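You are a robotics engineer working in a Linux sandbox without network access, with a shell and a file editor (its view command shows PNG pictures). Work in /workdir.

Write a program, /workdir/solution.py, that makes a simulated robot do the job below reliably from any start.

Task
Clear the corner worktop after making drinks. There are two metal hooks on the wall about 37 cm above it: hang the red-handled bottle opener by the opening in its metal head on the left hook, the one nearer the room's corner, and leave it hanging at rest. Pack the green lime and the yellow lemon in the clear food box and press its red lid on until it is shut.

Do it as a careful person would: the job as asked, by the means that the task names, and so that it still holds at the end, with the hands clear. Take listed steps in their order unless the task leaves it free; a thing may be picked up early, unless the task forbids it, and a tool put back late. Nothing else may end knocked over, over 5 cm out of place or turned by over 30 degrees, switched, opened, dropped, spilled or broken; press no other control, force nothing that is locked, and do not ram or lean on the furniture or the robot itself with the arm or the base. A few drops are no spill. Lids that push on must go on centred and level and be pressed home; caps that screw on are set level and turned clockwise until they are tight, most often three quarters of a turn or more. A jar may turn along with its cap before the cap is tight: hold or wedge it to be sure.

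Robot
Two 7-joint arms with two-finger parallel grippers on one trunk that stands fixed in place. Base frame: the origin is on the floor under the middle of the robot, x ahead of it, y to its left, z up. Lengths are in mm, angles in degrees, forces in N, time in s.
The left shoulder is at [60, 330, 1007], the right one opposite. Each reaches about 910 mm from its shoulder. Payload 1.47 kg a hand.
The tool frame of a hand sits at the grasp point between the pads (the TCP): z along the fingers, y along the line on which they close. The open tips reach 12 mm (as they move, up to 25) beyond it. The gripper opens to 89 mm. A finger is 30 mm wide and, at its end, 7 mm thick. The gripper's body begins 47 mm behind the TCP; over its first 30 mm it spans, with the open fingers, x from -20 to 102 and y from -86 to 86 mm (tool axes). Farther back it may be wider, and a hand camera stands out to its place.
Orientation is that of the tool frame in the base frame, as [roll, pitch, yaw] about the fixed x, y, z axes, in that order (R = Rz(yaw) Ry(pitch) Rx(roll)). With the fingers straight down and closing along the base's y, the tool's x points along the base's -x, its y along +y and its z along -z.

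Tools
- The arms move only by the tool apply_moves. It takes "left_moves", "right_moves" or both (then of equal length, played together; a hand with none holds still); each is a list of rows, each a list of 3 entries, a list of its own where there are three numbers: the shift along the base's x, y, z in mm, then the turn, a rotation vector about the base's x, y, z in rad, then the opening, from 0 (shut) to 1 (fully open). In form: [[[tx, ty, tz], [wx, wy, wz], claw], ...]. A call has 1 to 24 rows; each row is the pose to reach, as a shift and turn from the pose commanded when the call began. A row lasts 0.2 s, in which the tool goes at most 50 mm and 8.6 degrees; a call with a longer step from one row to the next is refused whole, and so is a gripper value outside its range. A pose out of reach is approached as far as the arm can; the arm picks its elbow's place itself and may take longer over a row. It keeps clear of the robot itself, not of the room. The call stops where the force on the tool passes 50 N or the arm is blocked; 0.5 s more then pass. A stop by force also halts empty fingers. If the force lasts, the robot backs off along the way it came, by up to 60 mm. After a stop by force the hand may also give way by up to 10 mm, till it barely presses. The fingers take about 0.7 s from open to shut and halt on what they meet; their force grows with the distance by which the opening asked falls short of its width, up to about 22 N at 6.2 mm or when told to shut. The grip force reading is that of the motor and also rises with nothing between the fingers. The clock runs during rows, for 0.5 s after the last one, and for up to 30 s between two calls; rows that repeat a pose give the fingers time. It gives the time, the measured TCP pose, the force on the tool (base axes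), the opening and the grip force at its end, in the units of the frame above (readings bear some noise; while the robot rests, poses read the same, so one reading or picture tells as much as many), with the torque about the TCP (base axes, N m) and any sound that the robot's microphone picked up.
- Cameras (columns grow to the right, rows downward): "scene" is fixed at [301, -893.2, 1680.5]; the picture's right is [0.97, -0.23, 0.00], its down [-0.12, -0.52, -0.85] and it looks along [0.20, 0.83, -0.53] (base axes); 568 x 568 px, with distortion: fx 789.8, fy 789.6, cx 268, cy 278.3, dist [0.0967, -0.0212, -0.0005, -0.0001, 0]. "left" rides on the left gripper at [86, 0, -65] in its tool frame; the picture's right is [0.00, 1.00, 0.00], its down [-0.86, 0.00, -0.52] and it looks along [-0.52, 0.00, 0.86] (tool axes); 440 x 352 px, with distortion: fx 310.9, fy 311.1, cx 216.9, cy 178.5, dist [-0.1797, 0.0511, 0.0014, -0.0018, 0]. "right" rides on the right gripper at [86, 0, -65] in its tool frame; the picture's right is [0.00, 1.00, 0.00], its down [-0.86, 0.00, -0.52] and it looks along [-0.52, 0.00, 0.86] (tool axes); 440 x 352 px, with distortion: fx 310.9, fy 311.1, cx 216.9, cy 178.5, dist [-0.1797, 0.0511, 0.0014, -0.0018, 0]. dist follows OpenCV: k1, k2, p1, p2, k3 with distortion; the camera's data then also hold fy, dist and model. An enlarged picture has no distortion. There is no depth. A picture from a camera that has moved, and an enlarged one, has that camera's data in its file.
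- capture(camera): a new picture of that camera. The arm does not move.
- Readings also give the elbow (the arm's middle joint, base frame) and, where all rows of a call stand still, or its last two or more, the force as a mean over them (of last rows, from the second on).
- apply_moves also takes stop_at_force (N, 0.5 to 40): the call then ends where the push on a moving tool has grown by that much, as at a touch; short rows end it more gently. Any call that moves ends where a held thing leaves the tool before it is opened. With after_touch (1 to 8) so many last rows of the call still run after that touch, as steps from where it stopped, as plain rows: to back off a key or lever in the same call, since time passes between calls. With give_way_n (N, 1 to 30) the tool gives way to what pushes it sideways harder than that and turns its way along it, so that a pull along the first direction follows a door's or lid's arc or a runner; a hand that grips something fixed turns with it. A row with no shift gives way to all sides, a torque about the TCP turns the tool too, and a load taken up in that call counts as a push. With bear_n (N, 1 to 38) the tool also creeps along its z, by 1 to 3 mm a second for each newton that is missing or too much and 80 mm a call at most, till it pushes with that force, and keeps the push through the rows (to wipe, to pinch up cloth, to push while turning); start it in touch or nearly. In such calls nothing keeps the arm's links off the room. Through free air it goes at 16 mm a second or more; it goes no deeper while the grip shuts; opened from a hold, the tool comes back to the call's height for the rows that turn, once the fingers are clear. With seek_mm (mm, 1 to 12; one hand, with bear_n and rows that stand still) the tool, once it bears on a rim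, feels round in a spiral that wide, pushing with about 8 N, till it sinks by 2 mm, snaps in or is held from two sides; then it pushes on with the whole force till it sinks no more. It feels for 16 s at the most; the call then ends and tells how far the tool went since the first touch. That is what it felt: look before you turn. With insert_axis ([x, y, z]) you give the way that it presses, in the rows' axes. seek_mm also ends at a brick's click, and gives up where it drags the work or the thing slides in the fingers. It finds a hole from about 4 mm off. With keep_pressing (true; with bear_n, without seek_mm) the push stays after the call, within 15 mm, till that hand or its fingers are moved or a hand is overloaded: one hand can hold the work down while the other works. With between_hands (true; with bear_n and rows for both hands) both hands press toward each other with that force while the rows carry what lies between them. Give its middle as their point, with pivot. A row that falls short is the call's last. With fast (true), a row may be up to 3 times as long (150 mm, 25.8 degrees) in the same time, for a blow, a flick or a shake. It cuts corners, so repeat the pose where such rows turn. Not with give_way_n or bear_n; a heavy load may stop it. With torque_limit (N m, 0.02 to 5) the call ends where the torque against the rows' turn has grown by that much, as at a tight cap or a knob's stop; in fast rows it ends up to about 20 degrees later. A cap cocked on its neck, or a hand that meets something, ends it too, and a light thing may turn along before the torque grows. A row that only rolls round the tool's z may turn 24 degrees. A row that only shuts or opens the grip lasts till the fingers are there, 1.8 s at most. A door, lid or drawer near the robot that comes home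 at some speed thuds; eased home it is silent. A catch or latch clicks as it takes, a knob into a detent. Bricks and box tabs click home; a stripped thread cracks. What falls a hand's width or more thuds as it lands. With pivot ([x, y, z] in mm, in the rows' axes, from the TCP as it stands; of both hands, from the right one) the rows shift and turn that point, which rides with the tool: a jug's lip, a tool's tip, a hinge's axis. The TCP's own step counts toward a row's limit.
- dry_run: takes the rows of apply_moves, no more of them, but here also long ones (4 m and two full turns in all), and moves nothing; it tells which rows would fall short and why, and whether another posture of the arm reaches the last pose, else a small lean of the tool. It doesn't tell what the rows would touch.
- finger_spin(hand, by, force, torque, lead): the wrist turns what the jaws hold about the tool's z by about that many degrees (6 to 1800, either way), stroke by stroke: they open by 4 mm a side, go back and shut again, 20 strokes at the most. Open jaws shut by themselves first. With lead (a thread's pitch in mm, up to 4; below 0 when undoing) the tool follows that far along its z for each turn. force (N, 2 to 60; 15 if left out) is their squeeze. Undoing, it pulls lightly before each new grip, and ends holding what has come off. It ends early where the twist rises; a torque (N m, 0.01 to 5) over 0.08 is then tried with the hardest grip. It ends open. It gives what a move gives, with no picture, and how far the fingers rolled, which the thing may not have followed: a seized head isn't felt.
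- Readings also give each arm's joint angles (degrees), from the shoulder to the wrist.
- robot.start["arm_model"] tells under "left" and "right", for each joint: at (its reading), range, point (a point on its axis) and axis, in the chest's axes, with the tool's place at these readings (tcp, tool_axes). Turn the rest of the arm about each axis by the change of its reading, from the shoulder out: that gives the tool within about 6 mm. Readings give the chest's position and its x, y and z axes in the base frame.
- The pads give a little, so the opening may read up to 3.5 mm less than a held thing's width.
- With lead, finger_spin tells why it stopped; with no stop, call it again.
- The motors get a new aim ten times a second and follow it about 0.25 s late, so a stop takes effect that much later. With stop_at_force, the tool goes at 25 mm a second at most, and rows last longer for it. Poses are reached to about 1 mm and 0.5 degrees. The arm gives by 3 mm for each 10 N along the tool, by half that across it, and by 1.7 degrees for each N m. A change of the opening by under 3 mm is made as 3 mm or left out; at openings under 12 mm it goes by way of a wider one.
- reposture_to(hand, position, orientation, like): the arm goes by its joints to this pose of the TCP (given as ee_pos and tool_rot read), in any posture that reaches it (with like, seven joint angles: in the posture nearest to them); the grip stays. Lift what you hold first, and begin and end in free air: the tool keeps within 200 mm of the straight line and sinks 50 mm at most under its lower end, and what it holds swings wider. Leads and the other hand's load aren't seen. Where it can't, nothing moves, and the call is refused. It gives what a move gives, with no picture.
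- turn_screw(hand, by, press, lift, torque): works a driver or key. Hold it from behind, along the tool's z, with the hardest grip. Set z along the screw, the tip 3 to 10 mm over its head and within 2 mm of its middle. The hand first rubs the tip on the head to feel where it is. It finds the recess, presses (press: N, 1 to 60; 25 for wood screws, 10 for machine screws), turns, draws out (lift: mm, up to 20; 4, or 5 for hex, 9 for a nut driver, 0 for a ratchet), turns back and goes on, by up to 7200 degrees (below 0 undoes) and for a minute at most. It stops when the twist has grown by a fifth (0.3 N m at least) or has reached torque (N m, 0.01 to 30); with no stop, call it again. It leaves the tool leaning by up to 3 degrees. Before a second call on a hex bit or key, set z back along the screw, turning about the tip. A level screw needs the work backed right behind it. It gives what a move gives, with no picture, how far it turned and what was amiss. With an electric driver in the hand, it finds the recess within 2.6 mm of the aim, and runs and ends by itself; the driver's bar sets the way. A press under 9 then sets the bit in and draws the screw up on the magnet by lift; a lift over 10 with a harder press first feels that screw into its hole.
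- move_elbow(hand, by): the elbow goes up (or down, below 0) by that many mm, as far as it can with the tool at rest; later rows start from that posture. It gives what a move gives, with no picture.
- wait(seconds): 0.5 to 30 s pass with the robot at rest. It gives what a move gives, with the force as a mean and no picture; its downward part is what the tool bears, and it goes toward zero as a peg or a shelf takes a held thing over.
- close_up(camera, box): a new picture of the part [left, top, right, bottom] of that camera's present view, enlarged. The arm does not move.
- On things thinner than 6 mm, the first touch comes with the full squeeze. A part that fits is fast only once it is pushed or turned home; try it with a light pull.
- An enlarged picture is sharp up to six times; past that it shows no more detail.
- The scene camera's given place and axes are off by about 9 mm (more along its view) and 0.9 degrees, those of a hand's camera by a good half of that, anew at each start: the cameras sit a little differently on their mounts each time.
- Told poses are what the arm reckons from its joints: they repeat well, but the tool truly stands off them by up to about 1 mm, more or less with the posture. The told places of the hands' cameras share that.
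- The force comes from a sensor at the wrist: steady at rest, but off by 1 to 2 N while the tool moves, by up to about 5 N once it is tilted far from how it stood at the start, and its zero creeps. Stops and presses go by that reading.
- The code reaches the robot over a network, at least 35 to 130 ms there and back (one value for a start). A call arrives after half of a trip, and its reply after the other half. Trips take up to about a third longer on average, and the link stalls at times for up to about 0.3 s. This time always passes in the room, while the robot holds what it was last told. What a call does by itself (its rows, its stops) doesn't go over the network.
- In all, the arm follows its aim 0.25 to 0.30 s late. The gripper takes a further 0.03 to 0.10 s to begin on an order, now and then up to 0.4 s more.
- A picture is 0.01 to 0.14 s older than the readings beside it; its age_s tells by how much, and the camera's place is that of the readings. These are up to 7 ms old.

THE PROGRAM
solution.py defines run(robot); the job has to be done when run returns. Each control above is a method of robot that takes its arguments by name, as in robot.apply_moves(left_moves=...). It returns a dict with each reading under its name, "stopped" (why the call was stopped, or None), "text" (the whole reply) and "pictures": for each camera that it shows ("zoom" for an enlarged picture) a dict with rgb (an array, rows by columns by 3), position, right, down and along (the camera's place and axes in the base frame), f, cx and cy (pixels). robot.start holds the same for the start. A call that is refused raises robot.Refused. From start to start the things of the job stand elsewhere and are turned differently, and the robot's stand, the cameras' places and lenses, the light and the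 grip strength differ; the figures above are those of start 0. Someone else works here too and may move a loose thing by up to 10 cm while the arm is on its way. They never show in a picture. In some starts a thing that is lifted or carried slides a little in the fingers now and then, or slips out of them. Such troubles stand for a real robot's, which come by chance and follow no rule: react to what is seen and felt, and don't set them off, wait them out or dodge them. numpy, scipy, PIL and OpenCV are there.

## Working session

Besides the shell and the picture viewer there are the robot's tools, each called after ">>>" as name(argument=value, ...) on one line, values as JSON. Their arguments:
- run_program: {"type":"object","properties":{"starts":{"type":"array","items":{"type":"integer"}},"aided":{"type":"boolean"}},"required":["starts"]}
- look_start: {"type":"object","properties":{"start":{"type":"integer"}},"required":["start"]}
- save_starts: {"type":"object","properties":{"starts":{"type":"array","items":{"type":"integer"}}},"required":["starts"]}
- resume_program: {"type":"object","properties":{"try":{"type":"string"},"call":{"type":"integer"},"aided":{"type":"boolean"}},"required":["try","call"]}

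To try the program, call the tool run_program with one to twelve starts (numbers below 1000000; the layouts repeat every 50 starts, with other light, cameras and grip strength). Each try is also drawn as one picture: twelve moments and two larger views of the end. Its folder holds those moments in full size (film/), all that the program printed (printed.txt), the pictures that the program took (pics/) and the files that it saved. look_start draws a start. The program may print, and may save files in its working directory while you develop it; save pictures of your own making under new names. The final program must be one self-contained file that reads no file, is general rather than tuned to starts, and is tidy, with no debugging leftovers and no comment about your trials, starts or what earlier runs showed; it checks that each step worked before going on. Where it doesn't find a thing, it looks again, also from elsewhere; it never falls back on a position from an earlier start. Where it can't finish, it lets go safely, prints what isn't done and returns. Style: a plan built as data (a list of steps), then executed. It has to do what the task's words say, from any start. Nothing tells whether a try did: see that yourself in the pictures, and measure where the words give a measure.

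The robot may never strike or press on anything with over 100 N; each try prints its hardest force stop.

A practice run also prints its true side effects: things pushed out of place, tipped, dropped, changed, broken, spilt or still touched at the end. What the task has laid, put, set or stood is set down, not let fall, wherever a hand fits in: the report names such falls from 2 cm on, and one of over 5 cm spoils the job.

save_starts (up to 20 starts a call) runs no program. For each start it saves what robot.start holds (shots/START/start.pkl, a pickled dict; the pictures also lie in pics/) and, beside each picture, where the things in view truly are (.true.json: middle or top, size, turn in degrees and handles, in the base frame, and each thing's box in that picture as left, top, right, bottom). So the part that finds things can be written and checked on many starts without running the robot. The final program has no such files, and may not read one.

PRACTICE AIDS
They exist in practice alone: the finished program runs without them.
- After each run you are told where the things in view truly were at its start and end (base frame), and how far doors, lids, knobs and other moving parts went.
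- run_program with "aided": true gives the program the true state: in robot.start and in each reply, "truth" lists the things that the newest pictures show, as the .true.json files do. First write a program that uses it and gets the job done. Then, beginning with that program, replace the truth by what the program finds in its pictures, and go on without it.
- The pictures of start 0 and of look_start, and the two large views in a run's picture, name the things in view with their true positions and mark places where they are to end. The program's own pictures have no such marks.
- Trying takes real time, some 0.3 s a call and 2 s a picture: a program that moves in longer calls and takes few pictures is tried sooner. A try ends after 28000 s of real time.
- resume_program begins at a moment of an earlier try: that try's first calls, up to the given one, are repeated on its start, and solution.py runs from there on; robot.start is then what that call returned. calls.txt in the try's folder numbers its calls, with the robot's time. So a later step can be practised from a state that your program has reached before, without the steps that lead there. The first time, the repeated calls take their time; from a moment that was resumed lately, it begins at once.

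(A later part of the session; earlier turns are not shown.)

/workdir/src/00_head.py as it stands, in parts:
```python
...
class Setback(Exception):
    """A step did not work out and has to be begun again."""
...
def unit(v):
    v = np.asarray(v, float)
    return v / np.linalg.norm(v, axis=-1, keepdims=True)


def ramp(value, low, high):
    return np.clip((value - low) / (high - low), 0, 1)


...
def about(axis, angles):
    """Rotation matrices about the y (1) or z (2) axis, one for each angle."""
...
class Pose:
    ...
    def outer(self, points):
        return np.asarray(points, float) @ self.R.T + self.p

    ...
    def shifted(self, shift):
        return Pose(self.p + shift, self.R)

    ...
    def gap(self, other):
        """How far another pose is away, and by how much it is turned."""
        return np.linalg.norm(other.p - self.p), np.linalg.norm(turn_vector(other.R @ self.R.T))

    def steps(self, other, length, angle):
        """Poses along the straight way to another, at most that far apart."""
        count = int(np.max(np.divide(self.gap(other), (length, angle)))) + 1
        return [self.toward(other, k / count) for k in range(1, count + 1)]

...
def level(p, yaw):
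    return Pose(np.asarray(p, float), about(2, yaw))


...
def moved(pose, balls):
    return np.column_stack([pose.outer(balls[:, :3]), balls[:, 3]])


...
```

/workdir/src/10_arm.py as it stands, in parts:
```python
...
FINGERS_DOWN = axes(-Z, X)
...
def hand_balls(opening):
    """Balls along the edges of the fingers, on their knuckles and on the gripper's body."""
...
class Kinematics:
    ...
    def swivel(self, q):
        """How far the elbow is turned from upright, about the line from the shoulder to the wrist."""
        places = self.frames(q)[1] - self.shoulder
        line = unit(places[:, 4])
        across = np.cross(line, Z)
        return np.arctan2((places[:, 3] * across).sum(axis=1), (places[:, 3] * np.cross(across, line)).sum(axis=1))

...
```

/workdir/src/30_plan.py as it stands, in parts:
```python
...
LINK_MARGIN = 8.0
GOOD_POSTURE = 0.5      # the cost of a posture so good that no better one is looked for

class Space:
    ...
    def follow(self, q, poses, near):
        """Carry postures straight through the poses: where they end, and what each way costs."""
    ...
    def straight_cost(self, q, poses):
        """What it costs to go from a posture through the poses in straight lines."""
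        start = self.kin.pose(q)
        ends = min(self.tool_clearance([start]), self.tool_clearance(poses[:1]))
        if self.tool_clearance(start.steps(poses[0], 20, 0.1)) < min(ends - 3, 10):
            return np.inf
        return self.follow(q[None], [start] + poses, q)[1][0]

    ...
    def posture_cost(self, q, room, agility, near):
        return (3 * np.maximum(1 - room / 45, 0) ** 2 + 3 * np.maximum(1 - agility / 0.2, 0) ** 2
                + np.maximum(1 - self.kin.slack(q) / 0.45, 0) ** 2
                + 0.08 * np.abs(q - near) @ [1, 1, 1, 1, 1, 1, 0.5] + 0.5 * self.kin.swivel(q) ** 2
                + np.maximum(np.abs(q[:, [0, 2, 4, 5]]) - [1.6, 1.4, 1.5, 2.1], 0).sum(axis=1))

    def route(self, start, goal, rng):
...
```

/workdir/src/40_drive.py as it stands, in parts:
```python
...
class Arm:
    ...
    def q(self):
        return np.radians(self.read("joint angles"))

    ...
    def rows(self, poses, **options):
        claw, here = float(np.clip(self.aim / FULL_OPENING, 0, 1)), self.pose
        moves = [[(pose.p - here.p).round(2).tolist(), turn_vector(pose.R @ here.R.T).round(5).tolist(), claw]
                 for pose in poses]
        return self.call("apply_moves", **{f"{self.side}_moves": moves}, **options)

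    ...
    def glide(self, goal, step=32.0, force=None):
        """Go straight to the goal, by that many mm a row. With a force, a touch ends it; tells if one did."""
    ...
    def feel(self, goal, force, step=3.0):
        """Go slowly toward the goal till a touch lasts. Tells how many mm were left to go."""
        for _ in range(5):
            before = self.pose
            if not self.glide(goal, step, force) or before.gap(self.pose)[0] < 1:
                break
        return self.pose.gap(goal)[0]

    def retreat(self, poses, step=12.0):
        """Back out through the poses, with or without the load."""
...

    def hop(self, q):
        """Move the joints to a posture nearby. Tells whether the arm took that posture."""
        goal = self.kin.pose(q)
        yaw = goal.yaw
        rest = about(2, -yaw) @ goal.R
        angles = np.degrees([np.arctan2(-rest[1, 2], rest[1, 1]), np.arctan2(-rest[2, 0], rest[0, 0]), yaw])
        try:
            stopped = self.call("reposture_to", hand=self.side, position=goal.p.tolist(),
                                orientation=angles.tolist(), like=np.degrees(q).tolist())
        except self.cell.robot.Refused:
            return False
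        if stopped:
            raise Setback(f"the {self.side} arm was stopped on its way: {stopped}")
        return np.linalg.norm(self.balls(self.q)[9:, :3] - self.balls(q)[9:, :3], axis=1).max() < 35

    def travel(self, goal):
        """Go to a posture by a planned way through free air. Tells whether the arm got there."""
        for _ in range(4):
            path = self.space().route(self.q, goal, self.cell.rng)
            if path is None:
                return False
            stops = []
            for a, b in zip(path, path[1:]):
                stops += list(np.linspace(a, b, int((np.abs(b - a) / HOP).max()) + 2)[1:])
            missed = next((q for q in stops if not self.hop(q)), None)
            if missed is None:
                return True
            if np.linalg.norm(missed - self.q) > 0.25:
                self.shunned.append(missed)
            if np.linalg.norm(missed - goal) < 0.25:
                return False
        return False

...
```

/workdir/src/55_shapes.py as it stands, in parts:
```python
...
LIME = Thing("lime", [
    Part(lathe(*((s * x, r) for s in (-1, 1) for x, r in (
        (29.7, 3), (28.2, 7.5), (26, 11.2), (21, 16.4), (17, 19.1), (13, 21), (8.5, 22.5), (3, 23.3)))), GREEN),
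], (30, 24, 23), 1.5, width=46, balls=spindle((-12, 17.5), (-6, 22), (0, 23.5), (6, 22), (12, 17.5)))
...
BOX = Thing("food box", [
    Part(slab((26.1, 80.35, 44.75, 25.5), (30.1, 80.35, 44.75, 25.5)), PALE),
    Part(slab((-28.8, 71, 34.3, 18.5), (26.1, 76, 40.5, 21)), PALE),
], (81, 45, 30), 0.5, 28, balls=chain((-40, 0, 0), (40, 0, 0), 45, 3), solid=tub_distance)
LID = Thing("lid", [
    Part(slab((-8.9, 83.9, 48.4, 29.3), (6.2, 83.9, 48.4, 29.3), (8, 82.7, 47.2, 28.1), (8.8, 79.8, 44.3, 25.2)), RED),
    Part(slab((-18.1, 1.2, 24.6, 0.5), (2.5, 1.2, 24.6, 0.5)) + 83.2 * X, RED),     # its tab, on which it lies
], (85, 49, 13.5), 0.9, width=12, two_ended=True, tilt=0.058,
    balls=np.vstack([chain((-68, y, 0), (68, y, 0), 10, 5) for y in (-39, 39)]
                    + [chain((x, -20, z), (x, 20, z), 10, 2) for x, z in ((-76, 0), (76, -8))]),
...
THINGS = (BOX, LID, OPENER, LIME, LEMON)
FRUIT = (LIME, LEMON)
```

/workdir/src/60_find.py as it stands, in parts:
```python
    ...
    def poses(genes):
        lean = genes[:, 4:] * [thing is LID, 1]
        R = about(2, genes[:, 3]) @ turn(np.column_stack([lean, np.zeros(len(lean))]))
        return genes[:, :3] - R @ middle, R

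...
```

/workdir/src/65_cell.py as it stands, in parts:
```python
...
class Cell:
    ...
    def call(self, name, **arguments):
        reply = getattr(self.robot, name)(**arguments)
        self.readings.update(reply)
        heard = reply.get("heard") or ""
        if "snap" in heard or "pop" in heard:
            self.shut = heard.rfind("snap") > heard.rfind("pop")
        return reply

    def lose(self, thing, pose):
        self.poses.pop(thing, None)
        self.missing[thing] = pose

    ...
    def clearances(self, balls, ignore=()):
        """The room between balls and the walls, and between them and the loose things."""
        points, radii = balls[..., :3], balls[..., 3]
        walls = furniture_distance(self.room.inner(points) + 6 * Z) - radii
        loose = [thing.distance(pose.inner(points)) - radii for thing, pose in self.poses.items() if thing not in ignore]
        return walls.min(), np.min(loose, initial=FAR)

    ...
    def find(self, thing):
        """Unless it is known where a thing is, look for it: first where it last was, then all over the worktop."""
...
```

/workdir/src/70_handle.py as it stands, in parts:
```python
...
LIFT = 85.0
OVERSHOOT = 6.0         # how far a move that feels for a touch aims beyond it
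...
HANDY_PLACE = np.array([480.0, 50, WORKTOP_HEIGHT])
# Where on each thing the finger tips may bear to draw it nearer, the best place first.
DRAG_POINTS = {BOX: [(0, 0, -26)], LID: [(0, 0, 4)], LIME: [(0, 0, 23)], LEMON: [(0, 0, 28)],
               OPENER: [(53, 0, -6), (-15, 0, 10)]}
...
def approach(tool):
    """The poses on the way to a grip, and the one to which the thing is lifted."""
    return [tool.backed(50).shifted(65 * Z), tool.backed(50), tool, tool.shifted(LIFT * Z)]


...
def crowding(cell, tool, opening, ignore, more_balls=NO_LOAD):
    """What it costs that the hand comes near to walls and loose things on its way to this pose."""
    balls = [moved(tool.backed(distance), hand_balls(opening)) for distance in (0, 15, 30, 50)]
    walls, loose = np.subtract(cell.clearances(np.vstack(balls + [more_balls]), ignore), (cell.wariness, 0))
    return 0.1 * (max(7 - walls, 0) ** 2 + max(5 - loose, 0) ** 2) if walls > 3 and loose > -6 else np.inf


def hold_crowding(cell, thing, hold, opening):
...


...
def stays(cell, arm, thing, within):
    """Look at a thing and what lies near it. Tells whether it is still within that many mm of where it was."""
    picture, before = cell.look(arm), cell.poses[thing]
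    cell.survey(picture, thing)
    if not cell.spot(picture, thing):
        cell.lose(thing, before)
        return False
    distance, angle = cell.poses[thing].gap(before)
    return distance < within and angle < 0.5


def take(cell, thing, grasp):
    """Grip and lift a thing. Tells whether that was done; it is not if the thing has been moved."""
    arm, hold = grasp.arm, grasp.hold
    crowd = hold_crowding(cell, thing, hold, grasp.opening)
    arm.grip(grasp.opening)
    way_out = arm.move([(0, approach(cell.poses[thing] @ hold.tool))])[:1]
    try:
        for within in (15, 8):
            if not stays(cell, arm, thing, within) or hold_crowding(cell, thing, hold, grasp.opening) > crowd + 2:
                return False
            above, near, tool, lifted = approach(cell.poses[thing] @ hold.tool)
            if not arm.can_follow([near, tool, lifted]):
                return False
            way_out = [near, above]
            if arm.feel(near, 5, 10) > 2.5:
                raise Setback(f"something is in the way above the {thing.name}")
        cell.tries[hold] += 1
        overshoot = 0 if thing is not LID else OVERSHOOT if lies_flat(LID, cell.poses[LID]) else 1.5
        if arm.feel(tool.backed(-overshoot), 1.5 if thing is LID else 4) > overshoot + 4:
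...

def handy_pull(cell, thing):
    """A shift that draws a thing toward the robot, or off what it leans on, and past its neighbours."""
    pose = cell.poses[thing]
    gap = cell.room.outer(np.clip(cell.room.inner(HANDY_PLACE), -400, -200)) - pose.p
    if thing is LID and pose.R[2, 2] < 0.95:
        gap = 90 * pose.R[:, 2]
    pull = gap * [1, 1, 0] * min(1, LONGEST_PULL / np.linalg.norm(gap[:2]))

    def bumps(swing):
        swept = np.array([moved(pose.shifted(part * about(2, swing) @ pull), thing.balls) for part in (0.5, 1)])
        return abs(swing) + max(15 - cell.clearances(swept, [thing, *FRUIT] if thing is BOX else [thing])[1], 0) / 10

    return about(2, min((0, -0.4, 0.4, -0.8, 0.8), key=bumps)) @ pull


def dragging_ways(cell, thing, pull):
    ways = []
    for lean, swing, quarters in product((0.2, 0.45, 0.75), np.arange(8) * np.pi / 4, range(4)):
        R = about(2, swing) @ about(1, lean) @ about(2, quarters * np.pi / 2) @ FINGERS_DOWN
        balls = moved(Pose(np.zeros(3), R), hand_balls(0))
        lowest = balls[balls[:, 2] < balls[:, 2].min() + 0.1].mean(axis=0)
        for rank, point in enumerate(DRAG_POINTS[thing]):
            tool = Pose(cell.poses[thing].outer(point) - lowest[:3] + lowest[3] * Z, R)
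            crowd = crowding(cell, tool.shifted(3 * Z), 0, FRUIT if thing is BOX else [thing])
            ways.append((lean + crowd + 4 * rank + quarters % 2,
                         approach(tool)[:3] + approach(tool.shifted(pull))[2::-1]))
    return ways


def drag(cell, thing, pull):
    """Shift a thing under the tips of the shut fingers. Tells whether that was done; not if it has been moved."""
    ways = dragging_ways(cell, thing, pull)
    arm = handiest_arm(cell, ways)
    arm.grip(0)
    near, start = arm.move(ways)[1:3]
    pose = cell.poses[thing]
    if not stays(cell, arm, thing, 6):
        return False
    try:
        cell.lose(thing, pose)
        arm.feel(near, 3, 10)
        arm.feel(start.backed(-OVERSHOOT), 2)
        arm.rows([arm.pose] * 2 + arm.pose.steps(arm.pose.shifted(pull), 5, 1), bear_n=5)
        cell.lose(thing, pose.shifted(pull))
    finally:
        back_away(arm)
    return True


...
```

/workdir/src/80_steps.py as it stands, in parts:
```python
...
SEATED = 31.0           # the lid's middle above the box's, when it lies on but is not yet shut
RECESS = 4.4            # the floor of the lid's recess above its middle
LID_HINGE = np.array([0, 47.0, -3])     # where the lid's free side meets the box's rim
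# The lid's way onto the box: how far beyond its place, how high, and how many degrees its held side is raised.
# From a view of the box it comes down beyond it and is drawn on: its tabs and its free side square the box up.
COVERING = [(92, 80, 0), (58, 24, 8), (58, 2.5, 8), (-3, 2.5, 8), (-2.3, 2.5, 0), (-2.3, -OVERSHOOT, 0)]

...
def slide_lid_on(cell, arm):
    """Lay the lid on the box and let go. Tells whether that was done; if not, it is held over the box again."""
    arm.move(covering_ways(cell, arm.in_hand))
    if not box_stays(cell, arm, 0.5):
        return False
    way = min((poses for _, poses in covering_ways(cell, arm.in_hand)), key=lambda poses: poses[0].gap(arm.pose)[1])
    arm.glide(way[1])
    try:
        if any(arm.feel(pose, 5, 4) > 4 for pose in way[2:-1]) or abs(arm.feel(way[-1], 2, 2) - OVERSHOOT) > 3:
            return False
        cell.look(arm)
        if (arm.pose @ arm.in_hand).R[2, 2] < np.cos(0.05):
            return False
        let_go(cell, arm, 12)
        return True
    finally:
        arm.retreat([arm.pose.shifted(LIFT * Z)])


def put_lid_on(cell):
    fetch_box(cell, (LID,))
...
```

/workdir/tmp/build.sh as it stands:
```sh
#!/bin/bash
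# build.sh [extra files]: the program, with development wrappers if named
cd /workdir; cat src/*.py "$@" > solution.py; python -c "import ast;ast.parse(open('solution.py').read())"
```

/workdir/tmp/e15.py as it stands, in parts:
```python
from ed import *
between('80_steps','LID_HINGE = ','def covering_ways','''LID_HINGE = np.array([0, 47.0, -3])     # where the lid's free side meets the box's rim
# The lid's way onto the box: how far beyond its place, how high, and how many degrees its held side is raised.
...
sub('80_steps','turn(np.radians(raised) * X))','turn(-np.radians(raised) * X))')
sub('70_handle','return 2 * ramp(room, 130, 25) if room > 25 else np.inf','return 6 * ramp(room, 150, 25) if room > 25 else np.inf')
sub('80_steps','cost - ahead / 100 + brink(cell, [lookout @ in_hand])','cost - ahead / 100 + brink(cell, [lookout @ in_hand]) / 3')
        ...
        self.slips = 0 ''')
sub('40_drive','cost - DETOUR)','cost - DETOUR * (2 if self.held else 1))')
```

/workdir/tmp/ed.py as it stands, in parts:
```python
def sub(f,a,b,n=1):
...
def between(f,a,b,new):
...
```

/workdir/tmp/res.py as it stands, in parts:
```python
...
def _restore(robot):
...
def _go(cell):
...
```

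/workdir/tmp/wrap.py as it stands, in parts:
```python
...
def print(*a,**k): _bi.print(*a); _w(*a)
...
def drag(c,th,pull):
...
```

```bash
cd /workdir/tmp; W=150 ./d 038_start43 "STEP put the lid on" | tail -48 | grep -v "grasp lid None" | head -60; python lg.py 038_start43 73,74,75 3 1.3 0.8 0 2>&1 | tail -2; cat ../src/55_shapes.py
```

```text
1490.6 DRAG lid [66.4 -14. 0. ]
1498.2 #157 lid seen 1.00/0.92 [607.3 241.1 842.9] moved 1 err [1.3 0.1 0.9] -0°
1511.9 feel left 3.0 [0.1 -0.1 3. ] [619.2 240.7 867.8] [1.2 0.6 0.2]
1515.8 bear 5 [691.5 226.9 836.6] [0.6 0.7 0.1]
Setback: the lid could not be picked up.
1536.6 #161 inspect lid 0.96 (array([600.6, 243.6, 843.5]), 'tilt 52', 'err [-0.4 1.6 0.5] -0°')
1536.6 DRAG lid [69.4 -15.2 0. ]
1545.6 #162 lid seen 1.00/0.92 [602.8 242.2 844.2] moved 3 err [1.8 0.2 1.2] -0°
1556.7 feel left 9.4 [-2. 0.1 9.2] [611.4 243. 875.2] [0.8 0.6 0. ]
1560.8 bear 5 [687.5 228. 842.9] [0.7 0.9 0.1]
1576.7 #165 inspect lid 0.95 (array([599.8, 243.7, 843.7]), 'tilt 52', 'err [0.8 0.7 0.7] -0°')
1576.7 DRAG lid [69.1 -15. 0. ]
1585.3 #166 lid seen 0.96/1.00 [599.7 243. 843.5] moved 1 err [0.7 0. 0.5] -1°
1593.6 feel left 30.7 [6.4 -0.6 30. ] [599.6 242.4 896.3] [0.7 0.8 0.8]
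1597.7 bear 5 [663.4 228.5 871.6] [0.5 0.9 0.2]
1609.5 #167 food box seen 0.97/0.44 [544.2 287.2 830. ] moved 12 err [0.2 0.2 -0. ] 0°
1609.5 #167 lemon seen 0.91/0.57 [541.3 260.4 832. ] moved 11 err [2.3 0.4 0. ] -6°
1609.5 #167 lid seen 0.95/1.00 [630.3 234.3 814.1] err [-0.7 1.3 1.1] -0°
1609.5 grasp lid ('left', [0.02, 0.06, -1.0], 'k0', 'o40') 0.2s
1622.2 #168 lid seen 1.00/0.95 [630.5 232.3 813.2] moved 2 err [-0.5 -0.7 0.2] -0°
1626.7 #169 lid seen 1.00/0.92 [630.7 232.1 812.7] moved 1 err [-0.3 -0.9 -0.3] -0°
1634.4 feel left 5.5 [0.1 -0.8 5.5] [665.3 207.9 841. ] [0.5 0.8 0.8]
1637.6 ! apply_moves stopped in row 4 (left hand): the held thing left the tool; the commanded pose is now the measured one None
Setback: the lid slipped out of the hand.
1647.5 #171 food box seen 1.00/0.84 [539.7 283.3 830.6] moved 6 err [1.7 -0.7 0.6] -0°
1647.5 #171 lime seen 0.98/1.00 [545.9 322.8 827. ] moved 6 err [1.9 -2.2 2. ] 15°
1647.5 #171 lid seen 0.99/1.00 [660.6 225.5 814.4] err [0.6 -0.5 1.4] 0°
1647.5 grasp lid ('left', [0.02, 0.05, -1.0], 'k0', 'o40') 0.3s
1655.3 #172 lid seen 0.89/0.95 [660.2 227.5 813.8] moved 2 err [0.2 1.5 0.8] 1°
1660.3 #173 lid seen 0.97/0.92 [660.2 227.5 813.2] moved 1 err [0.2 1.5 0.2] 0°
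1668.4 feel left 5.2 [0.7 -0.6 5.1] [627.6 250.7 842.5] [0.2 1.3 0.6]
1673.0 #174 in hand 0.97 [-11.8 42.1 31.2] [-177. -0.2 0.2] w 12.0 err [0.1 1.4 0.5] 0°
1673.0 #174 food box seen 1.00/0.69 [539.7 284.9 829.3] moved 1 err [1.7 0.9 -0.7] 0°
1673.0 #174 lime seen 0.92/1.00 [546.1 324.4 827.1] moved 0 err [2.1 -0.6 2.1] 13°
1684.1 feel left 8.0 [-0.5 -0.6 7.9] [495. 301.6 891.2] [0.4 1.1 0.6]
1684.1 #175 in hand 0.99 [-11.9 42.2 31.5] [-177.2 0.1 0.3] w 12.0 err [0. 0.6 0. ] 0°
1686.3 let go lid True w 12.0->24.0 [537. 284.6 862. ] in box [-0.6 2.7 32.7] [0.4 1. 0.1]
1693.3 STEP press the lid shut (real 1733s, call 852)
1697.3 #177 lid seen 1.00/0.91 [537.1 284.3 860.2] moved 1 err [0.1 0.3 -0.8] 0°
1706.3 feel left 5.9 [-0.1 -0.1 5.9] [536.9 284.2 889.1] [0.6 1. 0.6]
1709.4 ! apply_moves None snap
1717.5 STEP put the food box back (real 1757s, call 863)
1717.5 STEP withdraw the hands (real 1757s, call 863)
END real 1767s


# ---------------------------------------------------------------- colours and shapes

CAST = 8.0      # so much colour a thing casts into its own shadow


def channels(rgb):
    return np.moveaxis(rgb, -1, 0)


def redness(rgb):
    r, g, b = channels(rgb)
    excess = r - np.maximum(g, b) - 0.7 * np.abs(g - b)
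    return 0.6 * ramp((excess - CAST) / (r + 15), 0.08, 0.25) + 0.4 * ramp(excess / (r + 15), -0.15, 0.2)


def glare(rgb):
    return ramp(rgb[..., 1], 235, 250)


def yellowness(rgb):
    r, g, b = channels(rgb)
    return np.maximum(ramp((g - b - CAST) / (r + 15), 0.12, 0.3) * ramp(r / (g + 1), 0.9, 0.98), glare(rgb))


def greenness(rgb):
    r, g, b = channels(rgb)
    return np.maximum(ramp((g - b - CAST) / (g + 15), 0.15, 0.35) * ramp(r / (g + 1), 1.02, 0.94), glare(rgb))


def paleness(rgb):
    return 0.8 * np.log(np.maximum(2 * rgb.min(axis=-1) - rgb.max(axis=-1), 0) + 25)


def darkness(rgb):
    return -1.5 * np.log(rgb[..., 2] + 15)


GREY = np.ones(3) / 3
RED = Look(np.array([1, -0.5, -0.5]), redness)
YELLOW = Look(np.array([0.6, 0.4, -0.6]), yellowness)
GREEN = Look(np.array([0.2, 0.8, -1]), greenness)
PALE = Look(GREY, paleness)
DARK = Look(-GREY, darkness)
STEEL = Look(GREY, paleness, mirrors=True)


def slab(*sections):
    """Points round rectangles with round corners, each given as (z, half length, half width, radius)."""
    arc = np.linspace(0, np.pi / 2, 7)
    return np.array([(i * (a - r + r * np.cos(t)), j * (b - r + r * np.sin(t)), z)
                     for z, a, b, r in sections for i in (-1, 1) for j in (-1, 1) for t in arc])


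def lathe(*sections):
    """Points round circles about the x axis, each given as (x, radius)."""
    return np.array([(x, r * np.cos(t), r * np.sin(t)) for x, r in sections for t in np.arange(24) * np.pi / 12])


def finger_parts(opening):
    """The pad, the plate and the rib of each finger, in the tool frame."""
    layers = ((0, 1.2, 15.1, -0.3, 4.3), (1.2, 6, 16.75, 0, 3.85), (6, 12.8, 9, 9.65, 3.1))
    places = [Pose(np.array([0, s * opening / 2, tip_reach(opening) - 20]), np.array([X, s * Z, Y])) for s in (-1, 1)]
    return [Part(place.outer(slab((inner, half, 20, radius), (outer, half, 20, radius)) - back * Y), DARK)
            for place in places for inner, outer, half, back, radius in layers]


def knuckle_parts(opening):
    block = slab((-30, 14, 14, 3), (0, 14, 6, 3))
    return [Part(block + [0, s * (opening / 2 + 11), tip_reach(opening) - 32], DARK) for s in (-1, 1)]


def spindle(*sections):
    """Balls along the x axis, each given as (x, radius)."""
    return np.array([(x, 0, 0, radius) for x, radius in sections], float)


def tub_distance(points):
    """Distance to the walls and the floor of the food box, from inside or outside."""
    x, y, z = np.moveaxis(np.abs(points), -1, 0)
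    corner = np.stack([x - 55, y - 19.2], axis=-1)
    outward = np.linalg.norm(np.maximum(corner, 0), axis=-1) + np.minimum(corner.max(axis=-1), 0)
    height = points[..., 2]
    inner = np.interp(height, (-27, 30), (16.5, 20.2))
    wall = np.maximum(inner - outward, outward - inner - 5)
    return np.where(height > 30, np.hypot(np.maximum(wall, 0), z - 30), wall)


@dataclass(eq=False)
class Thing:
    """Something to be found: its shape about its middle, with x along its length."""
    name: str
    parts: list
    half: tuple             # half its length, width and height
    roughness: float        # how far its outline may differ from the model's
    rim_height: float = 0   # where, above its middle, its outline is widest
    width: float = 0        # how wide it is where it is gripped
    two_ended: bool = False
    tilt: float = 0         # by how much its front end is raised when it lies
    balls: np.ndarray = None
    solid: Callable = None  # the distance to it, where the balls are too coarse

    def __repr__(self):
        return self.name

    def distance(self, points):
        return self.solid(points) if self.solid else ball_distance(self.balls, points)

    def lying(self, pose):
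        return Pose(pose.p, about(2, pose.yaw) @ about(1, -self.tilt))


OPENER = Thing("bottle opener", [
    Part(lathe((-69.5, 5.7), (-61, 10.1), (-41, 11.5), (-10, 9.8), (18, 7.9)), RED),
    Part(np.vstack([slab((-1, 17.4, 20.5, 11), (1, 17.4, 20.5, 11)) + 52.4 * X, lathe((28, 4))]), STEEL),
], (70, 20, 9.3), 1.2, width=21.5, two_ended=True, tilt=-0.052,
    balls=np.vstack([chain((-59, 0, 0), (13, 0, 0), 11, 7), chain((42, -10, 0), (60, -10, 0), 10, 2),
                     chain((42, 10, 0), (60, 10, 0), 10, 2)]))
LIME = Thing("lime", [
    Part(lathe(*((s * x, r) for s in (-1, 1) for x, r in (
        (29.7, 3), (28.2, 7.5), (26, 11.2), (21, 16.4), (17, 19.1), (13, 21), (8.5, 22.5), (3, 23.3)))), GREEN),
], (30, 24, 23), 1.5, width=46, balls=spindle((-12, 17.5), (-6, 22), (0, 23.5), (6, 22), (12, 17.5)))
LEMON = Thing("lemon", [
    Part(lathe((-44, 2), (-37, 11.5), (-30, 19), (-25, 22.4), (-20, 25), (-14, 26.9), (-8, 28), (0, 28.6), (8, 28.2),
               (16, 26.9), (21, 25.3), (26, 23), (30, 20.2), (33, 17), (36.5, 12), (39.5, 5)), YELLOW),
], (42, 29, 28), 1.9, width=55.5, two_ended=True,
    balls=spindle((-35, 7), (-20, 18), (-10, 25.5), (0, 28.5), (8, 27.5), (16, 23.5)))
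BOX = Thing("food box", [
    Part(slab((26.1, 80.35, 44.75, 25.5), (30.1, 80.35, 44.75, 25.5)), PALE),
    Part(slab((-28.8, 71, 34.3, 18.5), (26.1, 76, 40.5, 21)), PALE),
], (81, 45, 30), 0.5, 28, balls=chain((-40, 0, 0), (40, 0, 0), 45, 3), solid=tub_distance)
LID = Thing("lid", [
    Part(slab((-8.9, 83.9, 48.4, 29.3), (6.2, 83.9, 48.4, 29.3), (8, 82.7, 47.2, 28.1), (8.8, 79.8, 44.3, 25.2)), RED),
    Part(slab((-18.1, 1.2, 24.6, 0.5), (2.5, 1.2, 24.6, 0.5)) + 83.2 * X, RED),     # its tab, on which it lies
], (85, 49, 13.5), 0.9, width=12, two_ended=True, tilt=0.058,
    balls=np.vstack([chain((-68, y, 0), (68, y, 0), 10, 5) for y in (-39, 39)]
                    + [chain((x, -20, z), (x, 20, z), 10, 2) for x, z in ((-76, 0), (76, -8))]),
    solid=partial(box_distance, low=(-84, -48.5, -9), high=(84, 48.5, 9)))
PLATE = Thing("hook", [Part(slab((0, 43.45, 25.8, 0.1), (0.6, 43.45, 25.8, 0.1)), DARK)], (43, 26, 0), 0.4)
THINGS = (BOX, LID, OPENER, LIME, LEMON)
FRUIT = (LIME, LEMON)
```

View /workdir/tmp/m1.png

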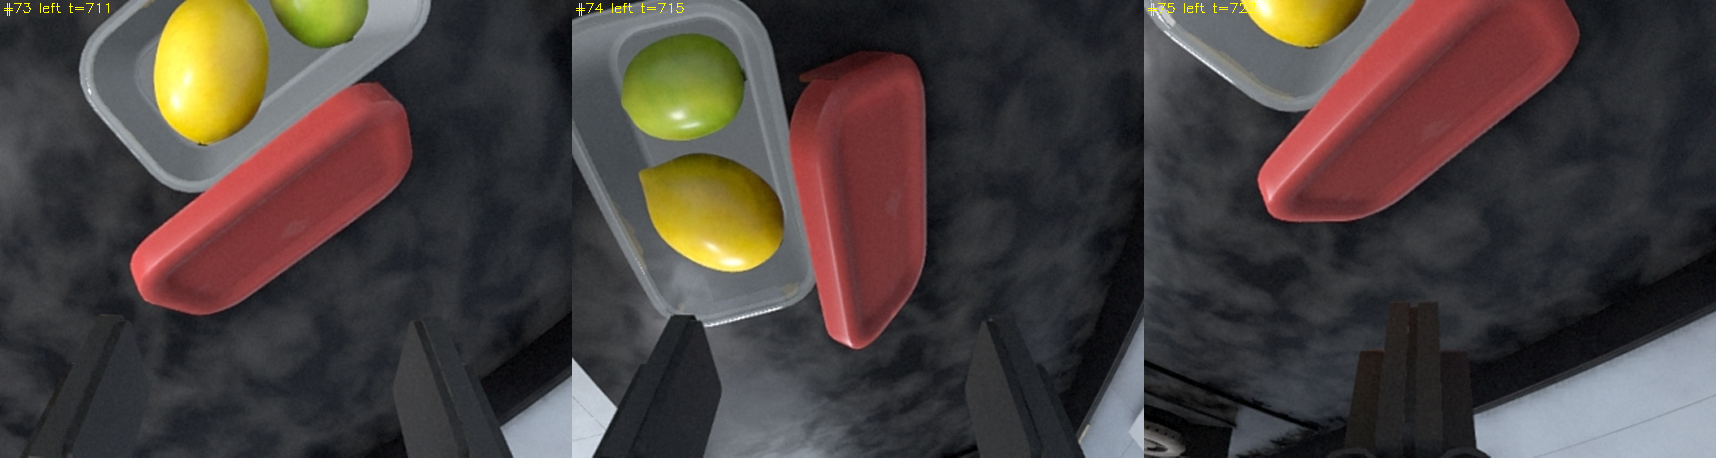

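```bash
cd /workdir; cp -r src old/src_f; cd tmp; cat ed.py res.py | cut -c1-200; cat > e16.py <<'E'
from ed import *
# 1 wrist bent back
sub('30_plan','''GOOD_POSTURE = 0.5 ''','''BENT_BACK = -0.35       # with its wrist bent back beyond this, the arm does not always take the posture asked for
GOOD_POSTURE = 0.5 ''')
sub('30_plan','''+ 0.5 * self.kin.swivel(q) ** 2
''','''+ 0.5 * self.kin.swivel(q) ** 2
                + 2 * np.maximum(BENT_BACK - q[:, 5], 0)
''')
between('40_drive','''    def hop(self, q):''','''    def travel(self, goal):''','''    def alike(self, a, b, within):
        """Whether two postures put the arm in the same place, within that many mm."""
        return np.linalg.norm(self.balls(a)[9:, :3] - self.balls(b)[9:, :3], axis=1).max() < within

    def glides_to(self, q):
        """Whether a straight move is free and leads about to this posture."""
        goal, space = self.kin.pose(q), self.space(0.5)
        end = space.follow(self.q[None], [self.pose, goal], self.q)[0][0]
        return self.alike(end, q, 30) and space.straight_cost(self.q, [goal]) < np.inf

    def hop(self, q):
        """Go to a posture nearby. Tells whether the arm took that posture."""
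        goal = self.kin.pose(q)
        if q[5] < BENT_BACK and self.glides_to(q):
            self.glide(goal)
            return self.alike(self.q, q, 45)
        rest = about(2, -goal.yaw) @ goal.R
        angles = np.degrees([np.arctan2(-rest[1, 2], rest[1, 1]), np.arctan2(-rest[2, 0], rest[0, 0]), goal.yaw])
        try:
            stopped = self.call("reposture_to", hand=self.side, position=goal.p.tolist(),
                                orientation=angles.tolist(), like=np.degrees(q).tolist())
        except self.cell.robot.Refused:
            return False
        if stopped:
            raise Setback(f"the {self.side} arm was stopped on its way: {stopped}")
        return self.alike(self.q, q, 35)

''')
# 2 take
sub('70_handle','''    distance, angle = cell.poses[thing].gap(before)
''','''    if thing is LIME:       # so round that its turn is hardly to be seen
        cell.poses[thing] = Pose(cell.poses[thing].p, before.R)
    distance, angle = cell.poses[thing].gap(before)
''')
sub('70_handle','''            if not stays(cell, arm, thing, within) or hold_crowding(cell, thing, hold, grasp.opening) > crowd + 2:
                return False
''','''            before = cell.poses[thing]
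            if not stays(cell, arm, thing, within):
                return False
            if hold_crowding(cell, thing, hold, grasp.opening) > crowd + 2:
                if thing is LID or np.any(np.greater(cell.poses[thing].gap(before), (4, 0.1))):
                    return False
                cell.poses[thing] = before
''')
# 3 leaning lid
sub('70_handle','''    if thing is LID and pose.R[2, 2] < 0.95:
''','''    if leans(thing, pose):
''')
sub('70_handle','''        return abs(swing) + max(15 - cell.clearances(swept, [thing, *FRUIT] if thing is BOX else [thing])[1], 0) / 10
''','''        walls = cell.clearances(swept + [0, 0, 25, 0], THINGS)[0]
        loose = cell.clearances(swept, [thing, *FRUIT] if thing is BOX else [thing])[1]
        return abs(swing) + max(10 - walls, 0) / 10 + max(15 - loose, 0) / 10
''')
sub('70_handle','''def handy_pull(cell, thing):''','''def leans(thing, pose):
    return thing is LID and pose.R[2, 2] < 0.95


def handy_pull(cell, thing):''')
between('70_handle','''def dragging_ways(''','''def drag(cell''','''def dragging_ways(cell, thing, pull):
    pose, ways = cell.poses[thing], []
    points = DRAG_POINTS[thing]
    if leans(thing, pose):      # at the foot of its recess, since the fingers would lose touch with the slope
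        points = [(*np.clip(-70 * unit(pose.R[2, :2]), (-60, -27), (60, 27)), RECESS)]
    for lean, swing, quarters in product((0.2, 0.45, 0.75), np.arange(8) * np.pi / 4, range(4)):
        R = about(2, swing) @ about(1, lean) @ about(2, quarters * np.pi / 2) @ FINGERS_DOWN
        balls = moved(Pose(np.zeros(3), R), hand_balls(0))
        lowest = balls[balls[:, 2] < balls[:, 2].min() + 0.1].mean(axis=0)
        for rank, point in enumerate(points):
            tool = Pose(pose.outer(point) - lowest[:3] + lowest[3] * Z, R)
            crowd = crowding(cell, tool.shifted(3 * Z), 0, FRUIT if thing is BOX else [thing])
            crowd += crowding(cell, tool.shifted(3 * Z + pull), 0, THINGS)
            ways.append((lean + crowd + 4 * rank + quarters % 2,
                         approach(tool)[:3] + approach(tool.shifted(pull))[2::-1]))
    return ways


''')
sub('70_handle','''# Where on each thing the finger''','''RECESS = 4.4            # the floor of the lid's recess above its middle
# Where on each thing the finger''')
sub('70_handle','LID: [(0, 0, 4)]','LID: [(0, 0, RECESS)]')
sub('80_steps','''RECESS = 4.4            # the floor of the lid's recess above its middle
''','')
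# 4 exit lift
sub('80_steps','''COVERING = [(92, 80, 0), (58, 24, 8), (58, 2.5, 8), (-3, 2.5, 8), (-2.3, 2.5, 0), (-2.3, -OVERSHOOT, 0)]''',
'''COVERING = [(92, 80, 0), (58, 24, 8), (58, 2.5, 8), (-3, 2.5, 8), (-2.3, 2.5, 0), (-2.3, -OVERSHOOT, 0), (-2.3, 45, 0)]''')
sub('80_steps','''for pose in way[2:-1]) or abs(arm.feel(way[-1], 2, 2)''','''for pose in way[2:-2]) or abs(arm.feel(way[-2], 2, 2)''')
sub('80_steps','''        arm.retreat([arm.pose.shifted(LIFT * Z)])


def put_lid_on''','''        arm.retreat([arm.pose.shifted((way[-1].p[2] - arm.pose.p[2]) * Z)])


def put_lid_on''')
E
python e16.py && ./build.sh tmp/wrap.py && python res.py 038_start43 "put the lid on"
```

```text
def sub(f,a,b,n=1):
    import glob
    f=glob.glob('/workdir/src/%s*'%f)[0] if f[0].isdigit() else '/workdir/'+f
    s=open(f).read(); assert a in s,(f,a); open(f,'w').write(s.replace(a,b,n))
def between(f,a,b,new):
    import glob
    f=glob.glob('/workdir/src/%s*'%f)[0] if f[0].isdigit() else '/workdir/'+f
    s=open(f).read(); i=s.index(a); j=s.index(b,i) if b else len(s); open(f,'w').write(s[:i]+new+s[j:])
"""res.py RUN STEP-PATTERN [experiment.py]: build a solution.py that goes on from that step of an earlier try."""
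import pickle,sys,base64,subprocess
run,pat=sys.argv[1:3]
st,_=pickle.load(open(f'/workdir/runs/{run}/log.pkl','rb')); S=pickle.load(open(f'/workdir/runs/{run}/states.pkl','rb'))
name,state=next(s for s in S if pat in s[0])
blob=base64.b64encode(pickle.dumps(dict(name=name,state=state,start={k:st[k] for k in ('arm_model','chest position')}))).decode()
open('/workdir/tmp/res_gen.py','w').write('''
import base64 as _b64
_R=_pk.loads(_b64.b64decode(%r))
def _restore(robot):
    global Picture
    robot.start.update(_R['start']); P=Picture; Picture=lambda *a: None
    robot.start.setdefault('pictures',{}); [robot.start['pictures'].setdefault(s,None) for s in SIDES]
    c=Cell(robot); Picture=P; c.overviews=[]; s=_R['state']; BY={t.name:t for t in THINGS}; Q=lambda p: p and Pose(*p)
    c.room,c.hook=Q(s['room']),Q(s['hook']); c.box_home=Q(s.get('home')); c.shut=s.get('shut',False); _N[0]=s['n']
    c.poses={BY[n]:Q(p) for n,p in s['poses'].items()}; c.missing={BY[n]:Q(p) for n,p in s['missing'].items()}
    for x,a in c.arms.items():
        d=s['arms'][x]; a.rest,a.aim=d['rest'],d['aim']
        if not np.allclose(d['mount'][0],CAMERA_MOUNT.p): a.mount=Q(d['mount'])
    return c
def _go(cell):
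    k=[s.name for s in PLAN].index(_R['name']); done={None}|{s.name for s in PLAN[:k]}
    for step in PLAN[k:_UPTO]:
        if step.needs in done and carry_out(cell,step): done.add(step.name)
        else: print('Not done:',step.name)
_UPTO=None
def _run(robot): _go(_restore(robot))
'''%blob)
subprocess.run(['/workdir/tmp/build.sh','tmp/wrap.py','tmp/res_gen.py']+sys.argv[3:])
print(name,'call',state['n'])
put the lid on call 341
```

```bash
cd /workdir/tmp; grep -n -E " 70[0-3]\.[0-9]" ../runs/038_start43/calls.txt | cut -c1-140 | head -5; cat > x1.py <<'E'
def _run(robot):
    c=_restore(robot); c.lose(LID,level([640,237,830],0)); c.arms['left'].aim=0; _go(c)
E
python res.py 038_start43 "put the lid on" tmp/x1.py
```

```text
378:378 701.6 s apply_moves
put the lid on call 341
```

>>> resume_program(try="038_start43", call=378, aided=true)

```text
start 43: the program ran to its end; ended at 1658 s after 482 calls; force stops 0; side effects: none; picture: runs/039_start43/film.png
truly, at the start (base frame, mm): bottle opener middle [837.0, 377.0, 812.0], turned 23.0 degrees; left corner hook top [903.0, 208.0, 1172.0], turned -90.0 degrees; lime middle [425.0, 462.0, 823.0], turned 178.0 degrees; food box middle [558.0, 285.0, 830.0], turned 90.0 degrees; lemon middle [689.0, 1.0, 828.0], turned -90.0 degrees; light switch middle [505.0, 490.0, 1236.0], turned to 6.0 degrees (shut -6.0, open 6.0); lid middle [559.0, -80.0, 813.0], turned 0.0 degrees
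truly, at the end (base frame, mm): bottle opener middle [900.0, 206.0, 1108.0], turned -132.0 degrees; left corner hook top [903.0, 208.0, 1172.0], turned -90.0 degrees; food box middle [545.0, 285.0, 830.0], turned 90.0 degrees; lemon middle [544.0, 257.0, 832.0], turned -36.0 degrees; light switch middle [505.0, 490.0, 1236.0], turned to 6.0 degrees (shut -6.0, open 6.0)
truly, parts that move: light switch turns from -6 (shut) to 6 (open) degrees: 6 at the start, 6 to 6 on the way, 6 at the end; left pan cupboard door turns from 0 (shut) to 88 (open) degrees: 0 at the start, 0 to 0 on the way, 0 at the end; right sliding door slides from 0 (shut) to 560 (open) mm: 0 at the start, 0 to 0 on the way, 0 at the end
Setback: the lid slipped out of the hand.
Setback: the lid could not be picked up.
Setback: the lid could not be picked up.
END real 1516s
```

```bash
cd /workdir/tmp; W=140 ./d 039_start43 | grep -v "grasp lid None" | head -70
```

```text
(no output)
```

```bash
cd /workdir/tmp; cat d; ls ../runs/039_start43 | head; grep -v "grasp lid None" ../runs/039_start43/dev.txt | cut -c1-140 | head -70
```

```text
#!/bin/bash
# d RUN [from-pattern]: compact dev log
f=/workdir/runs/$1/dev.txt
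awk -v p="${2:-STEP hang}" '$0~p{on=1} on' $f | grep -v "^ *\[\|bear 20\|bear 30" | cut -c1-${W:-150}
calls.txt
dev.txt
film
film.png
log.pkl
pics
printed.txt
solution.py
states.pkl
trace.pkl
 701.6 STEP put the lid on (real 573s, call 341)
 711.8 #2 inspect lid 0.99 (array([639.7, 236.7, 837.9]), 'tilt 41', 'err [-0.3 1.7 -0.1] -0°')
 711.8 DRAG lid [58.6 -1.4 0. ]
 718.1 #3 lid seen 1.00/0.69 [639.8 236. 837.6] moved 1 err [-0.2 1. -0.4] -0°
 727.7 feel left 10.2 [-1. 1.5 10. ] [668.9 230.6 853.7] [-0.1 0.4 0.7]
 731.2 bear 5 [729.6 226. 834.3] [-0.1 0.4 0.7]
 750.6 #6 inspect lid 0.92 (array([639.5, 237.1, 836.9]), 'tilt 40', 'err [0.5 1.1 -1.1] -0°')
 750.6 DRAG lid [57.9 -1.8 0. ]
 757.6 #7 lid seen 1.00/0.68 [639. 236.8 837.9] moved 1 err [-0. 0.8 -0.1] -0°
 767.5 feel left 9.6 [-0.7 0.9 9.5] [669.1 231. 852.5] [-0.1 0.3 1.2]
 771.0 bear 5 [729.7 226.4 833.7] [0. 0.4 0.8]
 790.7 #10 inspect lid 0.96 (array([638.3, 237.3, 837.1]), 'tilt 40', 'err [0.3 1.3 -0.9] -0°')
 790.7 DRAG lid [58. -2.4 0. ]
 797.6 #11 lid seen 1.00/0.66 [638.1 237.2 837.8] moved 1 err [0.1 1.2 -0.2] -0°
 809.8 feel left 8.1 [-1. 1.4 7.9] [667.7 231.6 851. ] [-0.3 0.5 0.5]
 813.2 bear 5 [727.9 227. 834.5] [-0.2 0.3 0.4]
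 835.5 #14 inspect lid 0.90 (array([643.7, 238.2, 835.9]), 'tilt 39', 'err [0.7 1.2 -1.1] 0°')
 835.5 DRAG lid [56.5 -3.3 0. ]
 841.3 #15 lid seen 1.00/0.65 [642.8 238.1 837.5] moved 2 err [-0.2 1.1 0.5] 1°
 850.9 feel left 10.1 [-1. 1.8 9.9] [673.3 232. 852.2] [-0.1 0.4 0.7]
 854.5 bear 5 [733.1 224.5 826.6] [-0.2 0.5 0.6]
 877.7 #18 inspect lid 0.95 (array([641.4, 238.3, 837.3]), 'tilt 40', 'err [-0.6 1.3 0.3] 0°')
 877.7 DRAG lid [57.5 -4.1 0. ]
 884.4 #19 lid seen 1.00/0.66 [641.7 237.9 837.2] moved 0 err [-0.3 0.9 0.2] 1°
 897.9 feel left 5.9 [-0.2 1.1 5.8] [671.5 230.8 849.2] [-0.2 0.2 0.3]
 901.4 bear 5 [729.1 225.7 845.1] [-1.4 0.5 4. ]
 913.0 #20 lid seen 0.99/1.00 [657.8 236.6 814.2] err [0.8 -1.4 1.2] 0°
 913.0 grasp lid ('left', [0.0, 0.06, -1.0], 'k0', 'o40') 0.1s
 920.5 #21 lid seen 0.93/0.94 [657.9 237. 813.7] moved 1 err [0.9 -1. 0.7] 1°
 925.0 #22 lid seen 0.92/0.92 [657.7 238.7 812.6] moved 2 err [0.7 0.7 -0.4] 1°
 932.4 feel left 5.7 [-0.2 -0.5 5.7] [697.6 246.5 842.4] [-0.2 0.4 1. ]
 945.2 travel left True shunned 0 10s [60. 30. -67. 96. 29. 74. -104.]
 945.2 #23 in hand 0.98 [-12.5 -42.1 32. ] [177.7 -0.3 -0.6] w 12.0 err [-0.7 -0.6 -0.5] -0°
 945.2 #23 food box seen 1.00/0.71 [555. 283.6 829.8] moved 2 err [-0. -0.4 -0.2] -0°
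 945.2 #23 lime seen 0.96/1.00 [557.9 323.3 826.9] moved 0 err [0.9 -1.7 1.9] 15°
 945.2 #23 lemon seen 0.89/1.00 [553.6 256.4 831.6] moved 0 err [1.6 -0.6 -0.4] -7°
 947.8 ! apply_moves stopped in row 1 (left hand): the held thing left the tool; the commanded pose is now the measured one None
Setback: the lid slipped out of the hand.
 968.4 #27 inspect lid 0.93 (array([629.6, 269.9, 838.1]), 'tilt 43', 'err [0.6 0.9 -0.9] -1°')
 968.4 DRAG lid [60.5 -7.2 0. ]
 979.7 #28 lid seen 0.99/0.64 [629. 269.4 838.4] moved 1 err [0. 0.4 -0.6] -0°
 991.7 feel left 9.5 [0.2 1.5 9.3] [652.6 259.8 852.4] [-0.1 0.5 0.4]
 995.4 bear 5 [713.1 247.8 826.5] [-2.4 1.5 4.4]
1014.0 #31 inspect lid 0.94 (array([627.4, 269.4, 839. ]), 'tilt 43', 'err [0.4 1.4 0. ] 0°')
1014.0 DRAG lid [61.3 -7.9 0. ]
1020.3 #32 lid seen 1.00/0.67 [627.3 269.2 839.6] moved 1 err [0.3 1.2 0.6] 0°
1029.9 feel left 10.2 [-1.7 1.5 10. ] [655.1 261.8 853.7] [-0.2 0.4 0.4]
1033.6 bear 5 [720.3 249.7 829. ] [-0.3 0.5 0.4]
1052.4 #35 inspect lid 0.84 (array([625.7, 270.5, 839.1]), 'tilt 44', 'err [0.7 1.5 -0.9] 1°')
1052.4 DRAG lid [61.8 -8.1 0. ]
1058.9 #36 lid seen 1.00/0.68 [625.4 269.7 839.7] moved 1 err [0.4 0.7 -0.3] 0°
1068.6 feel left 9.8 [-0.7 1.4 9.6] [654.2 262.1 853.3] [-0.2 0.4 0.4]
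1072.3 bear 5 [719.8 250.4 827.1] [0. 0.6 0.5]
1091.3 #39 inspect lid 0.92 (array([624.5, 269.6, 839.1]), 'tilt 45', 'err [0.5 0.6 -0.9] -0°')
1091.3 DRAG lid [62.6 -8.3 0. ]
1097.6 #40 lid seen 1.00/0.68 [623.9 269.6 840.2] moved 1 err [-0.1 0.6 0.2] -0°
1107.4 feel left 10.1 [-1. 1.4 9.9] [652.6 261.8 853.3] [0.1 0.5 0.5]
1111.1 bear 5 [718.8 250.4 828. ] [0.2 0.6 0.5]
1129.9 #43 inspect lid 0.94 (array([622.7, 269.9, 839.6]), 'tilt 46', 'err [0.7 0.9 -1.4] 0°')
1129.9 DRAG lid [63.9 -8.4 0. ]
1138.4 #44 lid seen 0.99/0.64 [622.5 268.8 840.1] moved 1 err [0.5 -0.2 -0.9] 0°
1148.0 feel left 12.5 [0.1 3.1 12.1] [644.7 260.9 855.5] [0. 0.6 0.7]
1151.7 bear 5 [708.7 247.1 830. ] [0. 0.7 0.4]
1167.2 #47 inspect lid 0.99 (array([620.8, 270.2, 841.4]), 'tilt 47', 'err [-0.2 1.2 0.4] 0°')
1167.2 DRAG lid [65.2 -9. 0. ]
1172.8 #48 lid seen 1.00/0.69 [621.4 270.3 840.8] moved 1 err [0.4 1.3 -0.2] 0°
1185.9 feel left 8.3 [-1.4 0.8 8.1] [647.7 261. 852.8] [0. 0.8 0.5]
1189.8 bear 5 [716.9 249.1 828.2] [-0.1 0.7 0.3]
1202.4 #51 inspect lid 0.98 (array([617.2, 270.9, 843.3]), 'tilt 49', 'err [-0.8 1.9 1.3] -0°')
1202.4 DRAG lid [67.8 -7.8 0. ]
```

```bash
cd /workdir/tmp; cat > e17.py <<'E'
from ed import *
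between('70_handle','''def dragging_ways(''','''def drag(cell''','''def dragging_ways(cell, thing, pull):
    pose, ways = cell.poses[thing], []
    points = DRAG_POINTS[thing]
    if leans(thing, pose):
        points = [(*np.clip(-80 * unit(pose.R[2, :2]), (-66, -31), (66, 31)), RECESS)]
    for lean, swing, quarters in product((0.2, 0.45, 0.75), np.arange(8) * np.pi / 4, range(4)):
        R = about(2, np.arctan2(pull[1], pull[0]) + swing) @ about(1, lean) @ about(2, quarters * np.pi / 2) @ FINGERS_DOWN
        balls = moved(Pose(np.zeros(3), R), hand_balls(0))
        lowest = balls[balls[:, 2] < balls[:, 2].min() + 0.1].mean(axis=0)
        for rank, point in enumerate(points):
            tool = Pose(pose.outer(point) - lowest[:3] + lowest[3] * Z, R)
            cost = lean + 4 * rank + quarters % 2 + crowding(cell, tool.shifted(3 * Z + pull), 0, THINGS)
            cost += crowding(cell, tool.shifted(3 * Z), 0, FRUIT if thing is BOX else [thing])
            if leans(thing, pose):      # the fingers have to point down its slope, to catch its lower rim
                cost += 8 * ramp(R[:, 2] @ unit(pull), 0.4, 0) + crowding(cell, tool.shifted(10 * Z), 0, ())
            ways.append((cost, approach(tool)[:3] + approach(tool.shifted(pull))[2::-1]))
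    return ways


''')
sub('70_handle','''arm.rows([arm.pose] * 2 + arm.pose.steps(arm.pose.shifted(pull), 5, 1), bear_n=5)''','''arm.rows([arm.pose.shifted(part ** 2 * pull) for part in np.linspace(0, 1, 24)], bear_n=5)''')
E
python e17.py; sed -n '/^_drag/,+6p' wrap.py; cat > x1.py <<'E'
def _run(robot):
    c=_restore(robot); c.lose(LID,level([640,237,830],0)); c.arms['left'].aim=0
    for k in range(3):
        c.find(LID)
        if not leans(LID,c.poses[LID]): break
        drag(c,LID,handy_pull(c,LID)); print('tool',c.arms['left'].pose.R[:,2].round(2)*100,c.arms['left'].pose.R[:,0].round(2)*100)
    c.find(LID); print(c.poses[LID].p,c.poses[LID].R[2,2])
E
python res.py 038_start43 "put the lid on" tmp/x1.py
```

```text
put the lid on call 341
```

>>> resume_program(try="038_start43", call=378, aided=true)

```text
start 43: the program ran to its end; ended at 786 s after 39 calls; force stops 0; side effects: none; picture: runs/040_start43/film.png
truly, at the start (base frame, mm): bottle opener middle [837.0, 377.0, 812.0], turned 23.0 degrees; left corner hook top [903.0, 208.0, 1172.0], turned -90.0 degrees; lime middle [425.0, 462.0, 823.0], turned 178.0 degrees; food box middle [558.0, 285.0, 830.0], turned 90.0 degrees; lemon middle [689.0, 1.0, 828.0], turned -90.0 degrees; light switch middle [505.0, 490.0, 1236.0], turned to 6.0 degrees (shut -6.0, open 6.0); lid middle [559.0, -80.0, 813.0], turned 0.0 degrees
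truly, at the end (base frame, mm): bottle opener middle [900.0, 206.0, 1108.0], turned -132.0 degrees; left corner hook top [903.0, 208.0, 1172.0], turned -90.0 degrees; lime middle [557.0, 325.0, 825.0], turned -9.0 degrees; food box middle [555.0, 284.0, 830.0], turned 90.0 degrees; lemon middle [552.0, 257.0, 832.0], turned -43.0 degrees; lid middle [704.0, 242.0, 813.0], turned 130.0 degrees; light switch middle [505.0, 490.0, 1236.0], turned to 6.0 degrees (shut -6.0, open 6.0)
truly, parts that move: light switch turns from -6 (shut) to 6 (open) degrees: 6 at the start, 6 to 6 on the way, 6 at the end
tool [ 43.  -4. -90.] [90. -9. 43.]
tool [ 43.  -4. -90.] [90. -7. 43.]
[704.3 241.3 814.5] 0.9983184714677966
END real 102s
```

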